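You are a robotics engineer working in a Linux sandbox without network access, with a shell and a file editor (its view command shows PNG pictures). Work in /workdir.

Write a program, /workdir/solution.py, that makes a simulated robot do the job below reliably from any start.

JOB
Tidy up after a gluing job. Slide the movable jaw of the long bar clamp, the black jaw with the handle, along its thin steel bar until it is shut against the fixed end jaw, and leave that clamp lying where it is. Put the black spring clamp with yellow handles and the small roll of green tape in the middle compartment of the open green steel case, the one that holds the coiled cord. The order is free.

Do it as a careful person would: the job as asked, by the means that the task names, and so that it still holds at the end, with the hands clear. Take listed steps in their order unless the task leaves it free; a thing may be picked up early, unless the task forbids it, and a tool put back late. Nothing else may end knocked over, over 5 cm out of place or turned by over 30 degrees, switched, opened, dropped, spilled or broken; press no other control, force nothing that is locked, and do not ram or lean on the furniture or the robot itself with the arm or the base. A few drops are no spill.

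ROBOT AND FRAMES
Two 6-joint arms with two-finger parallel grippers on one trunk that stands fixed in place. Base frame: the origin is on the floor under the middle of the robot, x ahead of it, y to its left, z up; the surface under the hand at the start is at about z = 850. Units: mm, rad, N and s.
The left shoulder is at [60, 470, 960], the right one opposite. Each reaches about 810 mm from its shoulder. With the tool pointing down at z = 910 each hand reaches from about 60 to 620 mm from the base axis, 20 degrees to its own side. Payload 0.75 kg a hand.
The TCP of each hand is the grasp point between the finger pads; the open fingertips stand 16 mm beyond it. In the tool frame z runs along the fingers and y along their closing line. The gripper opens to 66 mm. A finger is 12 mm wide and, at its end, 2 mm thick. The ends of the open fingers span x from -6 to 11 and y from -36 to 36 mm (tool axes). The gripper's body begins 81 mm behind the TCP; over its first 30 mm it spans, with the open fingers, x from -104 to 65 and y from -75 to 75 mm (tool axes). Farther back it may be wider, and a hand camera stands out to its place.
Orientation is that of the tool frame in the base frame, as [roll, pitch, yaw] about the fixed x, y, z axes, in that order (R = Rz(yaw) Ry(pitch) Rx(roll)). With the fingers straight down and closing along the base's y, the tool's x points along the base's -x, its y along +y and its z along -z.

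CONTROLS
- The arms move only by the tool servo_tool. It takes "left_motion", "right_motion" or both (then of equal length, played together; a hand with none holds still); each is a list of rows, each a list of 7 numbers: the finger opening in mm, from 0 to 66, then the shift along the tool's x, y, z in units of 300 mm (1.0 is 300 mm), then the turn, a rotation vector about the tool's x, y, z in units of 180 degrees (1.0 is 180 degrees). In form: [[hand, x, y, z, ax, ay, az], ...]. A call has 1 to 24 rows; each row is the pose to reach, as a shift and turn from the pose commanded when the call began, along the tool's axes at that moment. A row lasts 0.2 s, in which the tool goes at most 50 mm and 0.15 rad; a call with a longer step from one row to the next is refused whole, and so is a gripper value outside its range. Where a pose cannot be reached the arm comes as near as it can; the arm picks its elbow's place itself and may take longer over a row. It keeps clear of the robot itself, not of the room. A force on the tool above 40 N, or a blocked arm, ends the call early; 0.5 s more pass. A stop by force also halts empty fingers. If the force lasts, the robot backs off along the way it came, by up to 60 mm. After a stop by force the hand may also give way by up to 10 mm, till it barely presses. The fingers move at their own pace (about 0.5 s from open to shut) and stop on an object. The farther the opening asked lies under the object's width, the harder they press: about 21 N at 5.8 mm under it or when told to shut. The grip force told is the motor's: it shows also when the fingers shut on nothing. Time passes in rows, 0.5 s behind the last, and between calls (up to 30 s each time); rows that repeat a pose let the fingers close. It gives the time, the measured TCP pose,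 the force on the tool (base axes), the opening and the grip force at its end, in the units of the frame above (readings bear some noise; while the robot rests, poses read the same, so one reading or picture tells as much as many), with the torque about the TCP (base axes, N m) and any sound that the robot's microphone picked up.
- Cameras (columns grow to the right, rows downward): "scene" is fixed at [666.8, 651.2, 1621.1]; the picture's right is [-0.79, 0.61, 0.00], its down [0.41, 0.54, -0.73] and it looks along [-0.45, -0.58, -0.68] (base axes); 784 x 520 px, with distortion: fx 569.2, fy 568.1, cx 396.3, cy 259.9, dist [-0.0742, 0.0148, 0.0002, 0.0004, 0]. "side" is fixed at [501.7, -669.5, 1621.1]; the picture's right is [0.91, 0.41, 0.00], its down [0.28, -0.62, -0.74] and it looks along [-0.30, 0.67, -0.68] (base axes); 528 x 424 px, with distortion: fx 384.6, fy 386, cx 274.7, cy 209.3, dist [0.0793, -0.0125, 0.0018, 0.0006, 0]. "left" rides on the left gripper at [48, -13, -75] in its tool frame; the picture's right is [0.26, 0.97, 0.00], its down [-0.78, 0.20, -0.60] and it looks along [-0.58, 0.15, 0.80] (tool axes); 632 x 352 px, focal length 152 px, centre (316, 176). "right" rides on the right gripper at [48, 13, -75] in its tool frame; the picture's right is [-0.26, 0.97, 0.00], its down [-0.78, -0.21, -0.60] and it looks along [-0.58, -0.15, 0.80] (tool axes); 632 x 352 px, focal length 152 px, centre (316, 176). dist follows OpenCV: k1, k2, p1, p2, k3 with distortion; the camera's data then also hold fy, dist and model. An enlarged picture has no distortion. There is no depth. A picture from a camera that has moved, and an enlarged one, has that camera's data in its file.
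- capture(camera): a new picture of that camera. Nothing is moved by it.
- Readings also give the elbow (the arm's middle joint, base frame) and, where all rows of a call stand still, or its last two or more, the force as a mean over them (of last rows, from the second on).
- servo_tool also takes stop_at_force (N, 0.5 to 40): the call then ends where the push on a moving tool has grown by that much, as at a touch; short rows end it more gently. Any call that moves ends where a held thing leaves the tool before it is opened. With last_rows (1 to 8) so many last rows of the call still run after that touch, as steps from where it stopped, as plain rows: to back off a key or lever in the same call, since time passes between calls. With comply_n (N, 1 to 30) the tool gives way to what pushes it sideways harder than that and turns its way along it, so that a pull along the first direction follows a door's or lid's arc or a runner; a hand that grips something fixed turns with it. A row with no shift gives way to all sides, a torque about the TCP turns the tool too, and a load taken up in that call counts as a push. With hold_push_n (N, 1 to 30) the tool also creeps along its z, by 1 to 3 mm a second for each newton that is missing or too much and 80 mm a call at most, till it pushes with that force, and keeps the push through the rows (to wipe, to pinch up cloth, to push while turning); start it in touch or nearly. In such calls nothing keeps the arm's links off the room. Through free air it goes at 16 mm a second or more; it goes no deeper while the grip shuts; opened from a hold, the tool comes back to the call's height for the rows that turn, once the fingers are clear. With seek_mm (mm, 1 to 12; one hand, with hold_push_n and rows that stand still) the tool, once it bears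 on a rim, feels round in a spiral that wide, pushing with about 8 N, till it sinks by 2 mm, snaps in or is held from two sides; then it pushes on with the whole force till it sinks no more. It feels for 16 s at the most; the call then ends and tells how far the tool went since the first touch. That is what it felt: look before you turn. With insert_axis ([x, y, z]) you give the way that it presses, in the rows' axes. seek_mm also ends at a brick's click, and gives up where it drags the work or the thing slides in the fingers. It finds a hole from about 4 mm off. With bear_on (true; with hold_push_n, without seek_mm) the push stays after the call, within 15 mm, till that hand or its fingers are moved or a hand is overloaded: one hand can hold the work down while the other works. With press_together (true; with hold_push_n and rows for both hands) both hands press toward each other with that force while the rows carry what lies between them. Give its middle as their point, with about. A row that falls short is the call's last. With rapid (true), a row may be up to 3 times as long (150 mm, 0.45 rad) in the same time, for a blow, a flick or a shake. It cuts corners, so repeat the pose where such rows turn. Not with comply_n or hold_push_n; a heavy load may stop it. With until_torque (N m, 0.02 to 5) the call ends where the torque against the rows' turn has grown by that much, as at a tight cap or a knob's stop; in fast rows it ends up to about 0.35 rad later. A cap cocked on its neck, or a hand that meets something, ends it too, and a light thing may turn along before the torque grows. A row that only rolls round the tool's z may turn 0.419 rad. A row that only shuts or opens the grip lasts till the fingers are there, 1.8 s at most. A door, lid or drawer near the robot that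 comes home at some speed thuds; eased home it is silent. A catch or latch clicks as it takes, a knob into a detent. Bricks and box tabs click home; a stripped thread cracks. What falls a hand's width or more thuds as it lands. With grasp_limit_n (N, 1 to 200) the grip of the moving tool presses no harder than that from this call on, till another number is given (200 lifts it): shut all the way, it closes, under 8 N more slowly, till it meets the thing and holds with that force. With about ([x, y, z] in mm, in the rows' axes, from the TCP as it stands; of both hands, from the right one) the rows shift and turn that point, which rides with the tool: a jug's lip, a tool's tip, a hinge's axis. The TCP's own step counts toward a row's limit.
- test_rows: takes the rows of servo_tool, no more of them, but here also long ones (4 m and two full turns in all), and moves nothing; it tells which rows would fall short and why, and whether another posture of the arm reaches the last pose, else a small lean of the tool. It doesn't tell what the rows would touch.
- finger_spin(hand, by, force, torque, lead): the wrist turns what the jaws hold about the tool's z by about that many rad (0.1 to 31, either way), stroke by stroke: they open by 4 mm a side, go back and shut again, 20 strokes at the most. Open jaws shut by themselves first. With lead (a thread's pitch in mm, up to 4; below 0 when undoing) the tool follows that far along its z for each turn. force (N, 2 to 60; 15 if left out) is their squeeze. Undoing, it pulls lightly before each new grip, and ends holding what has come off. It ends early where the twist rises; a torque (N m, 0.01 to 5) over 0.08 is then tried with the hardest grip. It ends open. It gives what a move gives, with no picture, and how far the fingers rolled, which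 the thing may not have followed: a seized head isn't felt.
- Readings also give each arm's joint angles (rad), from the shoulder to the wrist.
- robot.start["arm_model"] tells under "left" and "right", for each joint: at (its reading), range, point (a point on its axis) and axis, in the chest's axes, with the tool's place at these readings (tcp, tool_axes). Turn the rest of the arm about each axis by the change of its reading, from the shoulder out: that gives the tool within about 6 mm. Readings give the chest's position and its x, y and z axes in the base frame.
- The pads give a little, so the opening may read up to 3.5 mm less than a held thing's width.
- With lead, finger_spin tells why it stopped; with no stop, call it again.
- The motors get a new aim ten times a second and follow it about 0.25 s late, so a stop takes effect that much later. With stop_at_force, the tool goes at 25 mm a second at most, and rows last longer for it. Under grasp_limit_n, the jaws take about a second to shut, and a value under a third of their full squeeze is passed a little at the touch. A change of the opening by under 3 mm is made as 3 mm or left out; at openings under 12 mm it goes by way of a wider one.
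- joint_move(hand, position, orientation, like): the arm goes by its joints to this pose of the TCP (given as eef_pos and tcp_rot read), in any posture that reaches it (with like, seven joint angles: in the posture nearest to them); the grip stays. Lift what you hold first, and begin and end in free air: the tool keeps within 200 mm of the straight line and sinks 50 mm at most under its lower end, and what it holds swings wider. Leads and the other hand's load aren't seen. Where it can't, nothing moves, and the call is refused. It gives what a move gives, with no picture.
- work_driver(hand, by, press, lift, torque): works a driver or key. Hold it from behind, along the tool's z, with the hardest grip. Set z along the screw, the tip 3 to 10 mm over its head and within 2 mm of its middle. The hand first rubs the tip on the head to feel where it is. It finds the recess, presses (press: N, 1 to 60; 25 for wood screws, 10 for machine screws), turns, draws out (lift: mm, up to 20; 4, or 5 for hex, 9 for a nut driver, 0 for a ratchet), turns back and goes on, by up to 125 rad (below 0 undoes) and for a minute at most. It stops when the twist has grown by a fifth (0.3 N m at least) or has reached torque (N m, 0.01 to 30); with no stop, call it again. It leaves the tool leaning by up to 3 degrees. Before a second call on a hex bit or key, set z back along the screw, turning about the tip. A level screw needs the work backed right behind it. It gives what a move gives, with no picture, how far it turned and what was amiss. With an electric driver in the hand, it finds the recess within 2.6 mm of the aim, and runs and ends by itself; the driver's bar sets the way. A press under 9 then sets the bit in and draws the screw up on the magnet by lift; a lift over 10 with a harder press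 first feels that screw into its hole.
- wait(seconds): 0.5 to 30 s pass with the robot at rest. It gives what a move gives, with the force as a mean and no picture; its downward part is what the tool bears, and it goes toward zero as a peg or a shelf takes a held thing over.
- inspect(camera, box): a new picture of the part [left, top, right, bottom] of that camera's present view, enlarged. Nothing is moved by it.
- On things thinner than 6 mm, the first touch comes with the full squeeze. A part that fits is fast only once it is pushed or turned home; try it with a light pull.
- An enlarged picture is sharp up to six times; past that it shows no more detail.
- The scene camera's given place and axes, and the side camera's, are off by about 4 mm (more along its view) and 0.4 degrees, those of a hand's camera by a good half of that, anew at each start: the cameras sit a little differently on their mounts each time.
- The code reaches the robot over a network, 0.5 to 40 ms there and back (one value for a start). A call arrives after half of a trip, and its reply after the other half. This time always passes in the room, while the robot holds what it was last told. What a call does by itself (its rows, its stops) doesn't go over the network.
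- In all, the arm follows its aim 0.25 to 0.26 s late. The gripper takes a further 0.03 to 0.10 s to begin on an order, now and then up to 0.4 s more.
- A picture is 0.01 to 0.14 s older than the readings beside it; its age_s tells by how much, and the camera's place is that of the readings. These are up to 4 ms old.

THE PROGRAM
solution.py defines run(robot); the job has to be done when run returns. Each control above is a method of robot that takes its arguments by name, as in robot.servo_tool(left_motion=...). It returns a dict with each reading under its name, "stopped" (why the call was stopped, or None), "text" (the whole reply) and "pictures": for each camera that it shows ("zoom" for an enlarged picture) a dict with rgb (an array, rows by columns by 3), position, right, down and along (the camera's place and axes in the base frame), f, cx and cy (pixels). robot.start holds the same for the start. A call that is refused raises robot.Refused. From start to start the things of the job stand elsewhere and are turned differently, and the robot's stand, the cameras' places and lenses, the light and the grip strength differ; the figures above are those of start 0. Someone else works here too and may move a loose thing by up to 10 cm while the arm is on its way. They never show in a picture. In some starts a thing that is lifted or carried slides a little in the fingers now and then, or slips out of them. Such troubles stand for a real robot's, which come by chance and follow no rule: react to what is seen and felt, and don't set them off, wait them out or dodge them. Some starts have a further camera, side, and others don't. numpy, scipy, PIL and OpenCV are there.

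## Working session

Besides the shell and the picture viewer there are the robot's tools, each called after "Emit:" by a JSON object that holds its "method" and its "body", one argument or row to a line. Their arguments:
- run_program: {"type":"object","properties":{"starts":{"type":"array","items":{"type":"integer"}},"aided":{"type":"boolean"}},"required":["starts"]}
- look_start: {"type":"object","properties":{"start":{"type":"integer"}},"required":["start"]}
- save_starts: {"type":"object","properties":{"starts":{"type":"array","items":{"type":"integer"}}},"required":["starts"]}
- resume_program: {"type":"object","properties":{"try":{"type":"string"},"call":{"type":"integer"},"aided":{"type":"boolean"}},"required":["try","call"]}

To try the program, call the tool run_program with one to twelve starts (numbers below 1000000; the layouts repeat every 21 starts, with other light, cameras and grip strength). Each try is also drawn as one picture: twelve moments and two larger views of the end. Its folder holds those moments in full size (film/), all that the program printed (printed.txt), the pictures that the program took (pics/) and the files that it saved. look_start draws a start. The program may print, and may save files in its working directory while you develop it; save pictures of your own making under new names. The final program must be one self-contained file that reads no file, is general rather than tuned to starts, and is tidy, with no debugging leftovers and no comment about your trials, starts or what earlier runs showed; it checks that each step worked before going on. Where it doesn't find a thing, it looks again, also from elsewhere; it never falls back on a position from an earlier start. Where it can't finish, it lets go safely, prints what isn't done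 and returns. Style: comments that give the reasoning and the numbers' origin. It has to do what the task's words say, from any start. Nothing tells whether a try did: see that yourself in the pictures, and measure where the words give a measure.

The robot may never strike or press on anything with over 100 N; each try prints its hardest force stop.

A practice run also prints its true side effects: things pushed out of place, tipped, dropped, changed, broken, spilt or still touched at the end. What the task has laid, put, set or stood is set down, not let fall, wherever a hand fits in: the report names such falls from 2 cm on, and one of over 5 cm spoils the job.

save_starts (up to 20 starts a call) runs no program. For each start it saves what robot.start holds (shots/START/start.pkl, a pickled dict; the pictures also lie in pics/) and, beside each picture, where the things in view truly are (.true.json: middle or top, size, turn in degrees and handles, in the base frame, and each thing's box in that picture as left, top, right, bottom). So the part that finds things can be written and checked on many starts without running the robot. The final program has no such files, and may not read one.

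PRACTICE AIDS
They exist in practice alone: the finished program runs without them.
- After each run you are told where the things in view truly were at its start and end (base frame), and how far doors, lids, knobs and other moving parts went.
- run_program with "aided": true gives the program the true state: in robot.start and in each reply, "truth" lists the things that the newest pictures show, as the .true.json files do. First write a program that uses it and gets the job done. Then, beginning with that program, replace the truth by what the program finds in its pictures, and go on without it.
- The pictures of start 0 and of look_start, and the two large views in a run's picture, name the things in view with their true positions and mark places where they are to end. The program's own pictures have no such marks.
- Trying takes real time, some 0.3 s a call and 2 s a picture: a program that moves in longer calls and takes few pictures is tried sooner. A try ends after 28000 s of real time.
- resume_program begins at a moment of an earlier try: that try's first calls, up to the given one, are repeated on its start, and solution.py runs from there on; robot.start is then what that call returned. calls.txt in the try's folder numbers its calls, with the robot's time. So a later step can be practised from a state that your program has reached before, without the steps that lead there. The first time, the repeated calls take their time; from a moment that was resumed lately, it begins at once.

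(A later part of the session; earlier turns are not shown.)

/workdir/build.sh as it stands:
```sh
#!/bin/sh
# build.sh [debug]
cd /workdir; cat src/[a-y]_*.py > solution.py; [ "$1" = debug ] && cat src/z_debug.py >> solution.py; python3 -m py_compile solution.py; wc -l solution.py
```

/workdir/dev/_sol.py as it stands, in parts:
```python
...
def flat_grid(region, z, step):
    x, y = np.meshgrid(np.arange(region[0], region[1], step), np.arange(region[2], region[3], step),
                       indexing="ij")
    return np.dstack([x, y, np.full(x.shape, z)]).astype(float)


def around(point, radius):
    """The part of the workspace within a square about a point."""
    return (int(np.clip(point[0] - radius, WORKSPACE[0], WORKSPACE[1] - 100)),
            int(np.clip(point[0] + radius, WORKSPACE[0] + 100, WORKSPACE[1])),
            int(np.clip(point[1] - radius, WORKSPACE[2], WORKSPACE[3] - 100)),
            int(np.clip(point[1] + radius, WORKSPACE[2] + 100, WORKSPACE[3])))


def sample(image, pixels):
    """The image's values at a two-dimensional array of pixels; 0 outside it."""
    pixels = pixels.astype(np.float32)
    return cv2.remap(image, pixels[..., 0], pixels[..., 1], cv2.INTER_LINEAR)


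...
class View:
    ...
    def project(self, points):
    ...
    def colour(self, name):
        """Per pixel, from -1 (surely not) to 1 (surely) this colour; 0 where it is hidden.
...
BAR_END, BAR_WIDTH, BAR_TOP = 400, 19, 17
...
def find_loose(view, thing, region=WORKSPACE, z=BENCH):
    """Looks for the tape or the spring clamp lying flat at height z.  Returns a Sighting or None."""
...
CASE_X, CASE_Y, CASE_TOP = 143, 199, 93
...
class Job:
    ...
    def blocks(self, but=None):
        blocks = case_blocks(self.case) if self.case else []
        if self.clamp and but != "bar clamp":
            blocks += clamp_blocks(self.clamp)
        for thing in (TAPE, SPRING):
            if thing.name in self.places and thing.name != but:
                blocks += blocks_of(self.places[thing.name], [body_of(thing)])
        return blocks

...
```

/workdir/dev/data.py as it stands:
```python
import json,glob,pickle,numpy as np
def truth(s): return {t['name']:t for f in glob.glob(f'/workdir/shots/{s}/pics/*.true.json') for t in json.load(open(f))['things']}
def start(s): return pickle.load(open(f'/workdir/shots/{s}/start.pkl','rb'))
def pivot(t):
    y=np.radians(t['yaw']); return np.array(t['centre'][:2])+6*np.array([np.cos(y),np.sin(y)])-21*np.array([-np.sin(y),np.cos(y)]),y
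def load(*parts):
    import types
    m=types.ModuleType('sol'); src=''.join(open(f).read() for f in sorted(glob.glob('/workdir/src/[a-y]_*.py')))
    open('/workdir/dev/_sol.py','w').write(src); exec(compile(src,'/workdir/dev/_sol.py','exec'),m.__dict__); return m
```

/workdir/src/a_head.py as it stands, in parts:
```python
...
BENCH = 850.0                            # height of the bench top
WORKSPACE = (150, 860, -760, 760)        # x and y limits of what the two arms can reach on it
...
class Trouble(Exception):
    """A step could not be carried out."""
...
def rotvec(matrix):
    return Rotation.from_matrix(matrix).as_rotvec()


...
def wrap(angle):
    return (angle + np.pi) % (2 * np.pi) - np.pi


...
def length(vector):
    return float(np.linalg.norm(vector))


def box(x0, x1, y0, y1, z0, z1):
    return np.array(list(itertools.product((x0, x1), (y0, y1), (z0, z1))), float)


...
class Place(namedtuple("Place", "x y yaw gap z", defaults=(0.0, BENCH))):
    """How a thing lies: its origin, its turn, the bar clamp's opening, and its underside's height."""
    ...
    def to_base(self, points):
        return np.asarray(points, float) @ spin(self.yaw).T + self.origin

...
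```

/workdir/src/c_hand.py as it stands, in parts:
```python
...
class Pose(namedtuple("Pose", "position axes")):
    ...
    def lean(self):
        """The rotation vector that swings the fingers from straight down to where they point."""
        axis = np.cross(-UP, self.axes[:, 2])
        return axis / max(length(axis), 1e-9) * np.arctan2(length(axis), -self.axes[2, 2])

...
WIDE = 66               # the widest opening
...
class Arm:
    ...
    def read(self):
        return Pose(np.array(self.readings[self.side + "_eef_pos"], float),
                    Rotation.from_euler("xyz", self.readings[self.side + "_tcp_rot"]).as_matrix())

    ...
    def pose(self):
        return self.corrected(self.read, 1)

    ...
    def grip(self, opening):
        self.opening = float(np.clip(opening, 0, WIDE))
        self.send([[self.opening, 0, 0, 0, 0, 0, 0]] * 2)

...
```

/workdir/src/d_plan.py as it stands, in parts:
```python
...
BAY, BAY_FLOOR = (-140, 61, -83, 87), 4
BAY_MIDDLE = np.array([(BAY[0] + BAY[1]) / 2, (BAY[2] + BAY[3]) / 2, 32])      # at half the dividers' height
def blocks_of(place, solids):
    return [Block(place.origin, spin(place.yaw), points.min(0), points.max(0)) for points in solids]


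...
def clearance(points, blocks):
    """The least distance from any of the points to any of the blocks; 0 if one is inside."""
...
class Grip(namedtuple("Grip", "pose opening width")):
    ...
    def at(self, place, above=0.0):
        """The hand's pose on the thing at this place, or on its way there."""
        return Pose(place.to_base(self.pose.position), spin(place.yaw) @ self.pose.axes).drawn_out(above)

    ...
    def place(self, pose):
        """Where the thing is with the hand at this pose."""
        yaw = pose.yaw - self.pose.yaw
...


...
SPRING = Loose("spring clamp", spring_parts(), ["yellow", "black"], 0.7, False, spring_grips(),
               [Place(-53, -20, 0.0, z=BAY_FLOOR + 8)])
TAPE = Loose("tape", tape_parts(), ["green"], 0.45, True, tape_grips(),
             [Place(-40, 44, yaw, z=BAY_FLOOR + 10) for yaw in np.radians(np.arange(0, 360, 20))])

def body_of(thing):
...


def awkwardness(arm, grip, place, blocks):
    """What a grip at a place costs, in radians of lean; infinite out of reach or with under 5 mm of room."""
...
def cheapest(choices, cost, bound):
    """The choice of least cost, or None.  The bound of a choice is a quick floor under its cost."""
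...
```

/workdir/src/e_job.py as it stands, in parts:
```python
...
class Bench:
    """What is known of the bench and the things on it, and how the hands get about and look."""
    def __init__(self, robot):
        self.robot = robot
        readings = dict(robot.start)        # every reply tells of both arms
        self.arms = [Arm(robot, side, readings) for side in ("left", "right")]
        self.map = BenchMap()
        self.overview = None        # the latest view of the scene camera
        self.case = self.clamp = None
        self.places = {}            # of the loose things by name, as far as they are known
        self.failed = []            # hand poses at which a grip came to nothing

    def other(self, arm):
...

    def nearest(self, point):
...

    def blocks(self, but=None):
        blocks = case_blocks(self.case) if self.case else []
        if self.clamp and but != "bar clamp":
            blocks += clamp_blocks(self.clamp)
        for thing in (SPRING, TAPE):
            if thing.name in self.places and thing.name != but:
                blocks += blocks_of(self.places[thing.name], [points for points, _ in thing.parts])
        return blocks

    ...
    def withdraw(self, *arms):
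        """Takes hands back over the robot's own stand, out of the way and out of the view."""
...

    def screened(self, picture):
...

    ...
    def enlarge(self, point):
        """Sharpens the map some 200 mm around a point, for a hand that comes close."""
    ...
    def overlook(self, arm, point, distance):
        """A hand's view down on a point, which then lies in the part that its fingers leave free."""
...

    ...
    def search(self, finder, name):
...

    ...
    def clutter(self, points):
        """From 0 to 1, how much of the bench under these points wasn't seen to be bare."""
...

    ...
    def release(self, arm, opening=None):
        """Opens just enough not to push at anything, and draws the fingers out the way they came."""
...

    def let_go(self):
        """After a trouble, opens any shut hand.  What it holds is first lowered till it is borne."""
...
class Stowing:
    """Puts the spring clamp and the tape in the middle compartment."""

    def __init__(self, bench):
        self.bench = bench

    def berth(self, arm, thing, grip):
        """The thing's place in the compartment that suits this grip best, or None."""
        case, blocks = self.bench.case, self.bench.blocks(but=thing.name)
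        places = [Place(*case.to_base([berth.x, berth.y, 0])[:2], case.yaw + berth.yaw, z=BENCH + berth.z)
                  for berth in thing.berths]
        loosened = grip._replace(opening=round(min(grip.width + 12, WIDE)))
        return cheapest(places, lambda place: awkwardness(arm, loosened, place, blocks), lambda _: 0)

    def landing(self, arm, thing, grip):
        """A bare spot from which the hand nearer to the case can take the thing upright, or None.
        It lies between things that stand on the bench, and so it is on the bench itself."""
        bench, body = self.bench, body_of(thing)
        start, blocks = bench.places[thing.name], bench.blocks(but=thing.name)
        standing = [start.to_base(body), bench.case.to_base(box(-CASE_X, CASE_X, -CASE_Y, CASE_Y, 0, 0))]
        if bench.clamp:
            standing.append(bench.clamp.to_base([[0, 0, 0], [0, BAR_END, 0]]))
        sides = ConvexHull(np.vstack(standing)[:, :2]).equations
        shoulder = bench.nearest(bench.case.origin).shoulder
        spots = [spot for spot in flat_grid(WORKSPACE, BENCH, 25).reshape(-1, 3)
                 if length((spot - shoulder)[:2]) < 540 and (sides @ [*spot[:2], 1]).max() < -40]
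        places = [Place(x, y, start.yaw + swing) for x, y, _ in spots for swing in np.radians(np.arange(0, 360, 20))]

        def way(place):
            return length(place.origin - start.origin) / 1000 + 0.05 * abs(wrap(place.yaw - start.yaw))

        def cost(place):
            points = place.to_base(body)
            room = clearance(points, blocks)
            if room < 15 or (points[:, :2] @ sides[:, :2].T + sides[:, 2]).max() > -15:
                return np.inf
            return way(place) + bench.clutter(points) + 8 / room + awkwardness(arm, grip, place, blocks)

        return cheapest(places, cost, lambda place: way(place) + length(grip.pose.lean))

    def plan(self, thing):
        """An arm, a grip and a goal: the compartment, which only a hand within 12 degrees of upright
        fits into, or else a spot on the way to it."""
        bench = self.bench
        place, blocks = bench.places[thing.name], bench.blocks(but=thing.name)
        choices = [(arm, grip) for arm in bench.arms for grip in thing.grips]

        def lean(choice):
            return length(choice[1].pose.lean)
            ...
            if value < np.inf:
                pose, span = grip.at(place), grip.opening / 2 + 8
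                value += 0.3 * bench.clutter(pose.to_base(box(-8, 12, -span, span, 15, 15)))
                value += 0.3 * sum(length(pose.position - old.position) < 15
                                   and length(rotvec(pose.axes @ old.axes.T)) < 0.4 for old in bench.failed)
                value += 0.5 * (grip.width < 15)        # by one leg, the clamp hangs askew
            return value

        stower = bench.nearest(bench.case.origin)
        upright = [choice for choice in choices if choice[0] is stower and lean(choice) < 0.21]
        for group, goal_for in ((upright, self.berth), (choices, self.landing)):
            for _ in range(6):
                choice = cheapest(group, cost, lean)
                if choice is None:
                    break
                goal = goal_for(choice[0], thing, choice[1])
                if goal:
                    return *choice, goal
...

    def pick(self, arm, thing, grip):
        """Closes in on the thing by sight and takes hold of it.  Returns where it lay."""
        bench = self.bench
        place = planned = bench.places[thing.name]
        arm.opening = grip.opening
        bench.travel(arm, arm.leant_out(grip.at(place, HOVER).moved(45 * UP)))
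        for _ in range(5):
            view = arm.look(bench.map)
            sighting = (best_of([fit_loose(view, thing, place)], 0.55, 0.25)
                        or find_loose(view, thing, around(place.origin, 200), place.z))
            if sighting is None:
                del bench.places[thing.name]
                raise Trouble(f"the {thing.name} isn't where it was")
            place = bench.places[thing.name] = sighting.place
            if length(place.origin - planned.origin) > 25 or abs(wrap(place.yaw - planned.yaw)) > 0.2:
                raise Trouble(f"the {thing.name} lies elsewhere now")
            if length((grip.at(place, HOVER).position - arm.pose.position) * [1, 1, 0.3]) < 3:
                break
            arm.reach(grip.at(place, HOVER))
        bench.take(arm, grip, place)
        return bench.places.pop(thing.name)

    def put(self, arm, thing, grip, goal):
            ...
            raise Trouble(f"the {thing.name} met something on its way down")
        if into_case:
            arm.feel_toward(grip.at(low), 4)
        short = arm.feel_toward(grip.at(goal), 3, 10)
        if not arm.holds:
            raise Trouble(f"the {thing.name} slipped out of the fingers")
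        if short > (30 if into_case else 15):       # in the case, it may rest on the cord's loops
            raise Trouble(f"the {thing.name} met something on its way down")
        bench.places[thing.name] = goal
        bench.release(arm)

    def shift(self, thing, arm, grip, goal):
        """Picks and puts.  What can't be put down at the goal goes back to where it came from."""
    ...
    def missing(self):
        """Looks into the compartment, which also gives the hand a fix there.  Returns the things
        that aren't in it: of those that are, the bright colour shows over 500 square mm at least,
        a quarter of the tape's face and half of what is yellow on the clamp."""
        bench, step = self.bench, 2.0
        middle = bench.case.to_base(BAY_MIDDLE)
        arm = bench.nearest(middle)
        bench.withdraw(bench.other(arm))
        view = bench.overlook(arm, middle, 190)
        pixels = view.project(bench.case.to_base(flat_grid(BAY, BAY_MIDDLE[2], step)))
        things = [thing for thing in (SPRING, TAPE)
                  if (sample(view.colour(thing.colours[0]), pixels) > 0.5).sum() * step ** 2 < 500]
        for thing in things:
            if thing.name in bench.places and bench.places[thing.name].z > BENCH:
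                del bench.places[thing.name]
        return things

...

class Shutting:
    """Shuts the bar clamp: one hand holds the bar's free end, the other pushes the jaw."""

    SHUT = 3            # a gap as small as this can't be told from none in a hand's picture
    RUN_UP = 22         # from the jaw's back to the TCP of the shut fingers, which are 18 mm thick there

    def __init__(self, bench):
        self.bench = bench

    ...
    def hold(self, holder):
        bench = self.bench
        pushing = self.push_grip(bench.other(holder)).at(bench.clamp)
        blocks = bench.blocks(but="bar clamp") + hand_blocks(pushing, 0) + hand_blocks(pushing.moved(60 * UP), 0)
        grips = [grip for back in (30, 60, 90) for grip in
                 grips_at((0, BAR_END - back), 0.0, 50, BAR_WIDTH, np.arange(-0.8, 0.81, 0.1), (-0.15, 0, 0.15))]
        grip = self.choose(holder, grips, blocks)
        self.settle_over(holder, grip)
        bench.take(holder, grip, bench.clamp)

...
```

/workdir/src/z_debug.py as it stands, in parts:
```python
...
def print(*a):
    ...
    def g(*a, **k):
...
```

```bash
cd /workdir; cat > dev/t_plan.py <<'E'
from data import *
import time,sys
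S=load(); np.set_printoptions(precision=1,suppress=True)
class R: pass
for s in eval(sys.argv[1]):
    r=R(); r.start=start(s); T=truth(s); off=np.array(T['steel case middle bay']['top'][:2])-[367,355]
    j=S.Bench(r); j.case=S.Place(*(off+[406,350]),0); j.clamp=S.Place(*(off+[345,-470]),0,135)
    j.overview=j.screened(r.start['pictures']['scene']); st=S.Stowing(j); sh=S.Shutting(j)
    j.places={'tape':S.Place(*T['insulating tape']['centre'][:2],0),'spring clamp':S.Place(*pivot(T['spring clamp'])[0],pivot(T['spring clamp'])[1])}
    out=f'{s} {off}'
    for th in (S.SPRING,S.TAPE):
        for k in range(3):
            t=time.time()
            try: arm,g,goal=st.plan(th)
            except S.Trouble as e: out+=' FAIL '+str(e); break
            p=j.places[th.name]
            out+=f' | {th.name[0]} ({p.x:.0f},{p.y:.0f},{np.degrees(p.yaw):.0f}) {arm.side[0]} w{g.width} lean{np.degrees(S.length(g.pose.lean)):.0f} c{S.awkwardness(arm,g,p,j.blocks(th.name)):.2f} {time.time()-t:.0f}s'
            j.places[th.name]=goal
            if goal.z>850: out+=f' bay c{S.awkwardness(arm,g,goal,j.blocks(th.name)):.2f} y{np.degrees(g.at(goal).yaw):.0f}'; break
    sh.settle_over=lambda a,g: print(out,'| hold',g.pose.position,round(np.degrees(g.pose.yaw)),np.degrees(g.pose.lean[:2]),flush=True); j.take=lambda *a:0
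    sh.hold(j.arms[0])
E
python3 dev/t_plan.py "range(21)"
```

```text
0 [0. 0.] | s (452,36,-110) l w54 lean7 c0.22 0s bay c0.60 y0 | t (351,42,0) l w16 lean0 c0.00 0s bay c0.24 y90 | hold [ -1.5 372.9  27.8] -90 [-17.2  -8.6]
1 [ 0. 50.] | s (539,84,-74) l w54 lean19 c0.34 1s | s (375,415,6) l w54 lean7 c0.52 0s bay c0.60 y0 | t (387,68,0) l w16 lean0 c0.03 0s bay c0.26 y-90 | hold [ -1.5 371.   26.3] 90 [-5.7 -8.6]
2 [ 0. 50.] | s (521,88,-63) l w54 lean13 c0.25 1s | s (375,415,-3) l w54 lean7 c0.45 0s bay c0.60 y0 | t (394,115,0) l w16 lean0 c0.00 0s bay c0.24 y90 | hold [ -1.5 371.   26.3] 90 [-5.7 -8.6]
3 [0. 0.] | s (457,87,151) l w13 lean23 c0.41 1s | s (400,65,471) l w54 lean6 c0.30 0s bay c0.52 y-0 | t (303,91,0) l w16 lean6 c0.16 1s bay c0.33 y90 | hold [ -1.5 372.9  27.8] -90 [-17.2  -8.6]
4 [50.  0.] FAIL no hand can get at the spring clamp | t (433,77,0) l w16 lean0 c0.04 0s bay c0.22 y90 | hold [ -1.4 374.8  27.9] -90 [-28.6  -8.6]
5 [100. 100.] | s (592,106,-49) l w54 lean29 c0.51 1s | s (500,165,71) l w54 lean6 c0.24 0s bay c0.51 y-0 | t (382,157,0) l w16 lean0 c0.02 1s bay c0.23 y90 | hold [  0.  373.   23.9] -90 [-17.2  -0. ]
6 [ 0. 50.] | s (479,135,152) l w13 lean23 c0.40 1s | s (425,90,472) l w54 lean0 c0.01 0s bay c0.45 y180 | t (313,126,0) l w16 lean0 c0.05 1s bay c0.26 y-90 | hold [ -1.5 371.   26.3] 90 [-5.7 -8.6]
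7 [0. 0.] | s (559,33,56) l w13 lean20 c0.40 1s | s (400,65,136) l w54 lean9 c0.27 0s bay c0.44 y180 | t (315,-21,0) l w16 lean0 c0.02 0s bay c0.24 y90 | hold [ -1.5 372.9  27.8] -90 [-17.2  -8.6]
8 [0. 0.] | s (487,30,39) r w54 lean34 c0.61 1s | s (400,65,39) l w54 lean7 c0.38 0s bay c0.67 y180 | t (279,-19,0) l w16 lean0 c0.01 0s bay c0.26 y-90 | hold [ -1.5 372.9  27.8] -90 [-17.2  -8.6]
9 [50.  0.] | s (553,-29,-19) r w13 lean23 c0.43 1s | s (425,90,1) r w13 lean23 c0.43 1s | s (425,90,1) r w13 lean23 c0.43 1s | t (391,-37,0) l w16 lean6 c0.13 0s bay c0.35 y-170 | hold [ -1.4 374.8  27.9] -90 [-28.6  -8.6]
10 [0. 0.] | s (452,14,-56) l w54 lean17 c0.30 1s | s (375,340,-16) l w54 lean7 c0.36 0s bay c0.29 y-0 | t (347,79,0) l w16 lean0 c0.09 0s bay c0.24 y90 | hold [ -1.5 372.9  27.8] -90 [-17.2  -8.6]
11 [0. 0.] | s (434,15,-136) l w54 lean7 c0.16 0s bay c0.60 y0 | t (286,100,0) l w16 lean10 c0.25 1s bay c0.41 y90 | hold [ -1.5 372.9  27.8] -90 [-17.2  -8.6]
12 [50. 50.] | s (576,76,126) l w54 lean24 c0.43 1s | s (425,115,186) l w54 lean7 c0.24 0s bay c0.28 y-0 | t (446,8,0) l w16 lean6 c0.13 0s bay c0.36 y-90 | hold [  0.  373.   23.9] -90 [-17.2  -0. ]
13 [50. 50.] FAIL no hand can get at the spring clamp | t (344,93,0) l w16 lean0 c0.01 0s bay c0.22 y90 | hold [  0.  373.   23.9] -90 [-17.2  -0. ]
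14 [0. 0.] | s (458,12,-98) r w54 lean13 c0.25 1s | s (375,40,-98) l w54 lean0 c0.26 0s bay c0.37 y0 | t (289,84,0) l w16 lean6 c0.11 1s bay c0.33 y90 | hold [ -1.5 372.9  27.8] -90 [-17.2  -8.6]
15 [ 0. 50.] | s (501,93,-90) l w54 lean7 c0.58 0s bay c0.60 y0 | t (437,37,0) l w16 lean0 c0.01 0s bay c0.24 y90 | hold [ -1.5 371.   26.3] 90 [-5.7 -8.6]
16 [0. 0.] | s (525,24,-53) l w54 lean29 c0.50 1s | s (375,340,-13) l w54 lean7 c0.35 0s bay c0.29 y-0 | t (360,27,0) l w16 lean0 c0.01 0s bay c0.24 y90 | hold [ -1.5 372.9  27.8] -90 [-17.2  -8.6]
17 [ 0. 50.] FAIL no hand can get at the spring clamp | t (415,86,0) l w16 lean0 c0.00 0s bay c0.22 y90 | hold [ -1.5 371.   26.3] 90 [-5.7 -8.6]
18 [50. 50.] | s (568,30,-26) l w54 lean35 c0.62 1s | s (425,390,-6) l w54 lean7 c0.34 0s bay c0.28 y-0 | t (418,87,0) l w16 lean0 c0.00 0s bay c0.23 y90 | hold [  0.  373.   23.9] -90 [-17.2  -0. ]
19 [ 0. 50.] | s (485,25,-73) l w54 lean19 c0.34 1s | s (400,65,267) l w54 lean0 c0.02 0s bay c0.37 y0 | t (299,37,0) l w16 lean0 c0.00 0s bay c0.26 y-90 | hold [ -1.5 371.   26.3] 90 [-5.7 -8.6]
20 [50. 50.] | s (589,128,-1) l w54 lean35 c1.05 1s | s (425,415,-1) l w54 lean7 c0.44 0s bay c0.60 y0 | t (378,46,0) l w16 lean0 c0.00 0s bay c0.23 y90 | hold [  0.  373.   23.9] -90 [-17.2  -0. ]
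```

```bash
cd /workdir; python3 - <<'E'
p='/workdir/src/e_job.py'; s=open(p).read()
old=s[s.index("    def landing("):s.index("    def plan(")]
s=s.replace(old,'''    def landing(self, arm, thing, grip):
        """A bare spot near by from which the stowing hand can take the thing upright, or None.
        It lies between things that stand on the bench, and so it is on the bench itself."""
        bench, body = self.bench, body_of(thing)
        start, case = bench.places[thing.name], box(-CASE_X, CASE_X, -CASE_Y, CASE_Y, 0, CASE_TOP)
        blocks = bench.blocks(but=thing.name) + blocks_of(bench.case, [case])
        standing = [start.to_base(body), bench.case.to_base(case)]
        if bench.clamp:
            standing.append(bench.clamp.to_base([[0, 0, 0], [0, BAR_END, 0]]))
        sides = ConvexHull(np.vstack(standing)[:, :2]).equations
        upright = [other for other in thing.grips if length(other.pose.lean) < 0.01]
        places = [Place(x, y, start.yaw + swing) for x, y, _ in flat_grid(WORKSPACE, BENCH, 25).reshape(-1, 3)
                  if (sides @ [x, y, 1]).max() < -15 and length([x, y] - self.arm.shoulder[:2]) < 540
                  for swing in np.radians(np.arange(0, 360, 20))]

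        def way(place):
            return length(place.origin - start.origin) / 1000 + 0.05 * abs(wrap(place.yaw - start.yaw))

        def cost(place):
            points = place.to_base(body)
            room = clearance(points, blocks)
            if room < 15 or (points[:, :2] @ sides[:, :2].T + sides[:, 2]).max() > -15:
                return np.inf
            return (way(place) + bench.clutter(points) + 8 / room + awkwardness(arm, grip, place, blocks)
                    + min(awkwardness(self.arm, other, place, blocks) for other in upright))

        return cheapest(places, cost, lambda place: way(place) + length(grip.pose.lean))

''')
s=s.replace('''    """Puts the spring clamp and the tape in the middle compartment."""

    def __init__(self, bench):
        self.bench = bench
''','''    """Puts the tape and the spring clamp in the middle compartment, with the arm nearer to it."""

    def __init__(self, bench):
        self.bench = bench
        self.arm = bench.nearest(bench.case.origin)
''')
s=s.replace('''        stower = bench.nearest(bench.case.origin)
        upright = [choice for choice in choices if choice[0] is stower and lean(choice) < 0.21]''','''        upright = [choice for choice in choices if choice[0] is self.arm and lean(choice) < 0.21]''')
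s=s.replace('''        bench.places[thing.name] = goal
        bench.release(arm)''','''        if not into_case:
            bench.places[thing.name] = goal
        bench.release(arm)''')
old=s[s.index("        middle = bench.case.to_base(BAY_MIDDLE)"):s.index("class Shutting")]
s=s.replace(old,'''        bench.withdraw(bench.other(self.arm))
        view = bench.overlook(self.arm, bench.case.to_base(BAY_MIDDLE), 190)
        pixels = view.project(bench.case.to_base(flat_grid(BAY, BAY_MIDDLE[2], step)))
        return [thing for thing in (TAPE, SPRING)
                if (sample(view.colour(thing.colours[0]), pixels) > 0.5).sum() * step ** 2 < 500]

    def run(self):
        """The tape goes first, which clears the bench for the clamp, unless there is no getting at it."""
        bench = self.bench
        things, put_off = self.missing(), None
        for _ in range(14):
            if not things:
                return
            thing = put_off = things[-1] if things[0] is put_off else things[0]
            try:
                if thing.name not in bench.places:
                    bench.places[thing.name] = bench.search(lambda view: find_loose(view, thing), thing.name)
                    bench.enlarge(bench.places[thing.name].origin)
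                steps = self.plan(thing)
                put_off = None
                self.shift(thing, *steps)
            except Trouble as trouble:
                print(f"Trying again: {trouble}.")
                bench.let_go()
            if thing.name not in bench.places:
                things = self.missing()
        if things:
            raise Trouble(" and ".join(f"the {thing.name}" for thing in things) + " didn't get into the case")


''')
s=s.replace("for thing in (SPRING, TAPE):","for thing in (TAPE, SPRING):")
s=s.replace("np.arange(-0.8, 0.81, 0.1), (-0.15, 0, 0.15))]\n        grip = self.choose","np.arange(-0.8, 0.81, 0.1), [0])]\n        grip = self.choose")
s=s.replace("# of the loose things by name, as far as they are known","# of the loose things on the bench, as far as they are known")
open(p,'w').write(s)
p='/workdir/src/d_plan.py'; s=open(p).read()
s=s.replace("Place(-53, -20, 0.0,","Place(-53, -24, 0.0,").replace("Place(-40, 44, yaw","Place(-33, 46, yaw")
open(p,'w').write(s)
p='/workdir/dev/t_plan.py'; s=open(p).read()
s=s.replace("(S.SPRING,S.TAPE)","(S.TAPE,S.SPRING)").replace("y{np.degrees(g.at(goal).yaw):.0f}'; break","y{np.degrees(g.at(goal).yaw):.0f}'; del j.places[th.name]; break")
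open(p,'w').write(s)
E
python3 dev/t_plan.py "range(21)"
```

```text
0 [0. 0.] | t (351,42,0) l w16 lean0 c0.00 0s bay c0.27 y90 | s (452,36,-110) l w54 lean7 c0.15 1s | s (375,40,-90) l w54 lean0 c0.02 0s bay c0.43 y0 | hold [  0.  373.9  24.1] -90 [-22.9  -0. ]
1 [ 0. 50.] | t (387,68,0) l w16 lean0 c0.03 0s bay c0.26 y90 | s (539,84,-74) l w54 lean19 c0.34 1s | s (400,90,-14) l w54 lean0 c0.02 0s bay c0.42 y0 | hold [  0.  372.   22.4] 90 [-11.5  -0. ]
2 [ 0. 50.] | t (394,115,0) l w16 lean0 c0.00 0s bay c0.26 y90 | s (521,88,-63) l w54 lean13 c0.25 1s | s (400,65,-23) l w54 lean0 c0.01 0s bay c0.42 y0 | hold [  0.  372.   22.4] 90 [-11.5  -0. ]
3 [0. 0.] | t (303,91,0) l w16 lean6 c0.16 1s bay c0.31 y-10 | s (457,87,151) l w13 lean23 c0.41 1s | s (375,40,151) l w54 lean0 c0.01 0s bay c0.49 y180 | hold [  0.  373.9  24.1] -90 [-22.9  -0. ]
4 [50.  0.] | t (433,77,0) l w16 lean0 c0.04 0s bay c0.27 y90 FAIL no hand can get at the spring clamp | hold [  0.  375.6  23.9] -90 [-34.4  -0. ]
5 [100. 100.] | t (382,157,0) l w16 lean0 c0.02 1s bay c0.26 y90 | s (592,106,-49) l w54 lean29 c0.51 1s | s (475,140,71) l w54 lean6 c0.18 0s bay c0.54 y-0 | hold [  0.  373.   23.9] -90 [-17.2  -0. ]
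6 [ 0. 50.] | t (313,126,0) l w16 lean0 c0.05 1s bay c0.26 y90 | s (479,135,152) l w13 lean23 c0.40 1s | s (425,90,492) l w54 lean0 c0.00 0s bay c0.50 y180 | hold [  0.  372.   22.4] 90 [-11.5  -0. ]
7 [0. 0.] | t (315,-21,0) l w16 lean0 c0.02 0s bay c0.27 y90 | s (559,33,56) l w13 lean20 c0.40 1s | s (375,40,136) l w54 lean0 c0.01 0s bay c0.49 y180 | hold [  0.  373.9  24.1] -90 [-22.9  -0. ]
8 [0. 0.] | t (279,-19,0) l w16 lean0 c0.01 0s bay c0.27 y90 | s (487,30,39) r w54 lean34 c0.61 1s | s (375,40,79) l w54 lean0 c0.03 0s bay c0.49 y180 | hold [  0.  373.9  24.1] -90 [-22.9  -0. ]
9 [50.  0.] | t (391,-37,0) l w16 lean6 c0.13 0s bay c0.39 y-170 FAIL no hand can get at the spring clamp | hold [  0.  375.6  23.9] -90 [-34.4  -0. ]
10 [0. 0.] | t (347,79,0) l w16 lean0 c0.13 1s bay c0.27 y90 | s (452,14,-56) l w54 lean17 c0.30 1s | s (350,40,284) l w54 lean0 c0.01 0s bay c0.43 y0 | hold [  0.  373.9  24.1] -90 [-22.9  -0. ]
11 [0. 0.] | t (286,100,0) l w16 lean10 c0.25 1s bay c0.30 y10 | s (434,15,-136) l w54 lean7 c0.16 1s | s (350,15,-116) l w54 lean0 c0.03 0s bay c0.43 y0 | hold [  0.  373.9  24.1] -90 [-22.9  -0. ]
12 [50. 50.] | t (446,8,0) l w16 lean6 c0.13 0s bay c0.39 y-170 | s (576,76,126) l w54 lean24 c0.43 1s | s (425,90,186) l w54 lean0 c0.03 0s bay c0.50 y180 | hold [  0.  373.   23.9] -90 [-17.2  -0. ]
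13 [50. 50.] | t (344,93,0) l w16 lean0 c0.01 0s bay c0.26 y90 | s (541,54,122) l w54 lean17 c0.31 1s | s (425,90,162) l w54 lean0 c0.02 0s bay c0.50 y180 | hold [  0.  373.   23.9] -90 [-17.2  -0. ]
14 [0. 0.] | t (289,84,0) l w16 lean6 c0.11 1s bay c0.31 y-10 | s (458,12,-98) r w54 lean13 c0.25 1s | s (375,40,-98) l w54 lean0 c0.02 0s bay c0.43 y0 | hold [  0.  373.9  24.1] -90 [-22.9  -0. ]
15 [ 0. 50.] | t (437,37,0) l w16 lean0 c0.01 0s bay c0.26 y90 | s (501,93,-90) l w54 lean11 c0.23 0s bay c0.69 y-0 | hold [  0.  372.   22.4] 90 [-11.5  -0. ]
16 [0. 0.] | t (360,27,0) l w16 lean0 c0.01 0s bay c0.27 y90 | s (525,24,-53) l w54 lean29 c0.50 1s | s (350,40,267) l w54 lean0 c0.02 0s bay c0.43 y0 | hold [  0.  373.9  24.1] -90 [-22.9  -0. ]
17 [ 0. 50.] | t (415,86,0) l w16 lean0 c0.00 0s bay c0.26 y90 | s (542,135,172) l w13 lean40 c0.78 2s | s (400,65,512) l w54 lean0 c0.01 0s bay c0.50 y180 | hold [  0.  372.   22.4] 90 [-11.5  -0. ]
18 [50. 50.] | t (418,87,0) l w16 lean0 c0.00 0s bay c0.26 y90 | s (568,30,-26) l w54 lean35 c0.62 1s | s (425,90,74) l w54 lean0 c0.03 0s bay c0.50 y180 | hold [  0.  373.   23.9] -90 [-17.2  -0. ]
19 [ 0. 50.] | t (299,37,0) l w16 lean0 c0.00 0s bay c0.26 y90 | s (485,25,-73) l w54 lean19 c0.34 1s | s (400,65,-73) l w54 lean0 c0.01 0s bay c0.42 y0 | hold [  0.  372.   22.4] 90 [-11.5  -0. ]
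20 [50. 50.] | t (378,46,0) l w16 lean0 c0.00 0s bay c0.26 y90 | s (589,128,-1) l w54 lean35 c1.05 1s | s (425,90,299) l w54 lean0 c0.01 0s bay c0.42 y0 | hold [  0.  373.   23.9] -90 [-17.2  -0. ]
```

```bash
cd /workdir; python3 - <<'E'
p='/workdir/src/e_job.py'; s=open(p).read()
old=s[s.index("    def berth("):s.index("    def pick(")]
s=s.replace(old,'''    def berths(self, thing):
        """The thing's places in the compartment, each with its cost."""
        case = self.bench.case
        return [(0.0, Place(*case.to_base([berth.x, berth.y, 0])[:2], case.yaw + berth.yaw, z=BENCH + berth.z))
                for berth in thing.berths]

    def landings(self, thing):
        """Places from which the stowing hand can take the thing upright, each with its cost: the bare,
        roomy and near ones are cheap.  They lie between things on the bench, and so on the bench."""
        bench, body = self.bench, body_of(thing)
        start, case = bench.places[thing.name], box(-CASE_X, CASE_X, -CASE_Y, CASE_Y, 0, CASE_TOP)
        blocks = bench.blocks(but=thing.name) + blocks_of(bench.case, [case])
        standing = [start.to_base(body), bench.case.to_base(case)]
        if bench.clamp:
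            standing.append(bench.clamp.to_base([[0, 0, 0], [0, BAR_END, 0]]))
        sides = ConvexHull(np.vstack(standing)[:, :2]).equations
        upright = [grip for grip in thing.grips if length(grip.pose.lean) < 0.01][:2]
        landings = []
        for x, y, _ in flat_grid(around(self.arm.shoulder, 560), BENCH, 20).reshape(-1, 3):
            for swing in np.radians(np.arange(-180, 180, 20)):
                place = Place(x, y, start.yaw + swing)
                points = place.to_base(body)
                room = (points[:, :2] @ sides[:, :2].T + sides[:, 2]).max() < -5 and clearance(points, blocks)
                if room > 15:
                    cost = min(awkwardness(self.arm, grip, place, blocks) for grip in upright)
                    cost += length(place.origin - start.origin) / 1000 + 0.05 * abs(swing) + 8 / room
                    landings.append((cost + bench.clutter(points), place))
        return [landing for landing in landings if landing[0] < np.inf]

    def pick_cost(self, arm, grip, place, blocks):
        """Dearer are fingertips on unknown things, grips that failed before, and one leg of the clamp."""
        cost = awkwardness(arm, grip, place, blocks)
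        if cost < np.inf:
            pose, span = grip.at(place), grip.opening / 2 + 8
            cost += 0.3 * self.bench.clutter(pose.to_base(box(-8, 12, -span, span, 15, 15)))
            cost += 0.3 * sum(length(pose.position - old.position) < 15
                              and length(rotvec(pose.axes @ old.axes.T)) < 0.4 for old in self.bench.failed)
            cost += 0.5 * (grip.width < 15)
        return cost

    def plan(self, thing):
        """An arm, a grip and a goal: the compartment, which only a hand within 12 degrees of upright
        fits into, or else a landing on the way to it."""
        place, blocks = self.bench.places[thing.name], self.bench.blocks(but=thing.name)

        def cost(choice):
            floor, arm, grip, goal = choice
            return floor + awkwardness(arm, grip._replace(opening=min(grip.width + 12, WIDE)), goal, blocks)

        for arms, lean, goals_for in (([self.arm], 0.21, self.berths), (self.bench.arms, np.inf, self.landings)):
            picks = [(self.pick_cost(arm, grip, place, blocks), arm, grip)
                     for arm in arms for grip in thing.grips if length(grip.pose.lean) < lean]
            picks = sorted((pick for pick in picks if pick[0] < np.inf), key=lambda pick: pick[0])[:40]
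            choices = [(first + second, arm, grip, goal)
                       for second, goal in goals_for(thing) for first, arm, grip in picks]
            choice = cheapest(choices, cost, lambda choice: choice[0] + length(choice[2].pose.lean))
            if choice:
                return choice[1:]
        raise Trouble(f"no hand can get at the {thing.name}")

''')
open(p,'w').write(s)
E
python3 dev/t_plan.py "range(21)" | sed 's/| hold.*//'
```

```text
0 [0. 0.] | t (351,42,0) l w16 lean0 c0.00 3s bay c0.27 y90 | s (452,36,-110) l w54 lean7 c0.15 2s | s (390,30,-90) l w54 lean0 c0.02 0s bay c0.43 y0 
1 [ 0. 50.] | t (387,68,0) l w16 lean0 c0.03 3s bay c0.26 y90 | s (539,84,-74) l w54 lean19 c0.34 3s | s (450,70,-94) l w54 lean0 c0.02 0s bay c0.42 y0 
2 [ 0. 50.] | t (394,115,0) l w16 lean0 c0.00 2s bay c0.26 y90 | s (521,88,-63) l w54 lean13 c0.25 3s | s (410,50,-43) l w54 lean0 c0.00 0s bay c0.42 y0 
3 [0. 0.] | t (303,91,0) l w16 lean6 c0.16 2s bay c0.31 y-10 | s (457,87,151) l w13 lean23 c0.41 2s | s (410,30,131) l w54 lean0 c0.00 0s bay c0.49 y180 
4 [50.  0.] | t (433,77,0) l w16 lean0 c0.04 1s bay c0.27 y90 | s (542,-11,180) r w54 lean29 c0.54 2s | s (410,30,160) l w54 lean0 c0.08 0s bay c0.42 y0 
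5 [100. 100.] | t (382,157,0) l w16 lean0 c0.02 2s bay c0.26 y90 | s (592,106,-49) l w54 lean29 c0.51 2s | s (490,130,-89) l w54 lean0 c0.03 0s bay c0.42 y0 
6 [ 0. 50.] | t (313,126,0) l w16 lean0 c0.05 2s bay c0.26 y90 | s (479,135,152) l w13 lean23 c0.40 3s | s (430,70,132) l w54 lean0 c0.00 0s bay c0.50 y180 
7 [0. 0.] | t (315,-21,0) l w16 lean0 c0.02 3s bay c0.27 y90 | s (559,33,56) l w13 lean20 c0.40 2s | s (430,30,116) l w54 lean0 c0.01 0s bay c0.49 y180 
8 [0. 0.] | t (279,-19,0) l w16 lean0 c0.01 3s bay c0.27 y90 | s (487,30,39) r w54 lean34 c0.61 2s | s (390,50,59) l w54 lean0 c0.05 0s bay c0.49 y180 
9 [50.  0.] | t (391,-37,0) l w16 lean9 c0.17 1s bay c0.24 y90 | s (553,-29,-19) r w13 lean20 c0.38 1s | s (430,50,1) l w54 lean0 c0.03 0s bay c0.42 y0 
10 [0. 0.] | t (347,79,0) l w16 lean0 c0.13 2s bay c0.27 y90 | s (452,14,-56) l w54 lean17 c0.30 2s | s (370,10,-56) l w54 lean0 c0.00 0s bay c0.43 y0 
11 [0. 0.] | t (286,100,0) l w16 lean11 c0.23 2s bay c0.21 y-10 | s (434,15,-136) l w54 lean7 c0.16 2s | s (370,30,-96) l w54 lean0 c0.02 0s bay c0.43 y0 
12 [50. 50.] | t (446,8,0) l w16 lean9 c0.16 1s bay c0.25 y90 | s (576,76,126) l w54 lean24 c0.43 2s | s (470,70,126) l w54 lean0 c0.01 0s bay c0.50 y180 
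13 [50. 50.] | t (344,93,0) l w16 lean0 c0.01 3s bay c0.26 y90 | s (541,54,122) l w54 lean17 c0.31 2s | s (450,50,122) l w54 lean0 c0.01 0s bay c0.50 y180 
14 [0. 0.] | t (289,84,0) l w16 lean6 c0.11 2s bay c0.31 y-10 | s (458,12,-98) r w54 lean13 c0.25 2s | s (390,30,-98) l w54 lean0 c0.02 0s bay c0.43 y0 
15 [ 0. 50.] | t (437,37,0) l w16 lean0 c0.01 1s bay c0.26 y90 | s (501,93,-90) l w54 lean11 c0.23 0s bay c0.69 y-0 
16 [0. 0.] | t (360,27,0) l w16 lean0 c0.01 3s bay c0.27 y90 | s (525,24,-53) l w54 lean29 c0.50 2s | s (370,50,7) l w54 lean0 c0.04 0s bay c0.43 y0 
17 [ 0. 50.] | t (415,86,0) l w16 lean0 c0.00 3s bay c0.26 y90 | s (542,135,172) l w13 lean40 c0.78 3s | s (450,50,172) l w54 lean0 c0.07 0s bay c0.42 y0 
18 [50. 50.] | t (418,87,0) l w16 lean0 c0.00 3s bay c0.26 y90 | s (568,30,-26) l w54 lean35 c0.62 2s | s (450,70,-6) l w54 lean0 c0.02 0s bay c0.42 y0 
19 [ 0. 50.] | t (299,37,0) l w16 lean0 c0.00 3s bay c0.26 y90 | s (485,25,-73) l w54 lean19 c0.34 3s | s (390,50,-53) l w54 lean0 c0.00 0s bay c0.42 y0 
20 [50. 50.] | t (378,46,0) l w16 lean0 c0.00 3s bay c0.26 y90 | s (589,128,-1) l w54 lean35 c1.05 2s | s (450,90,-1) l w54 lean0 c0.02 0s bay c0.42 y0 
```

```bash
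cd /workdir; ./build.sh debug
```

```text
1497 solution.py
```

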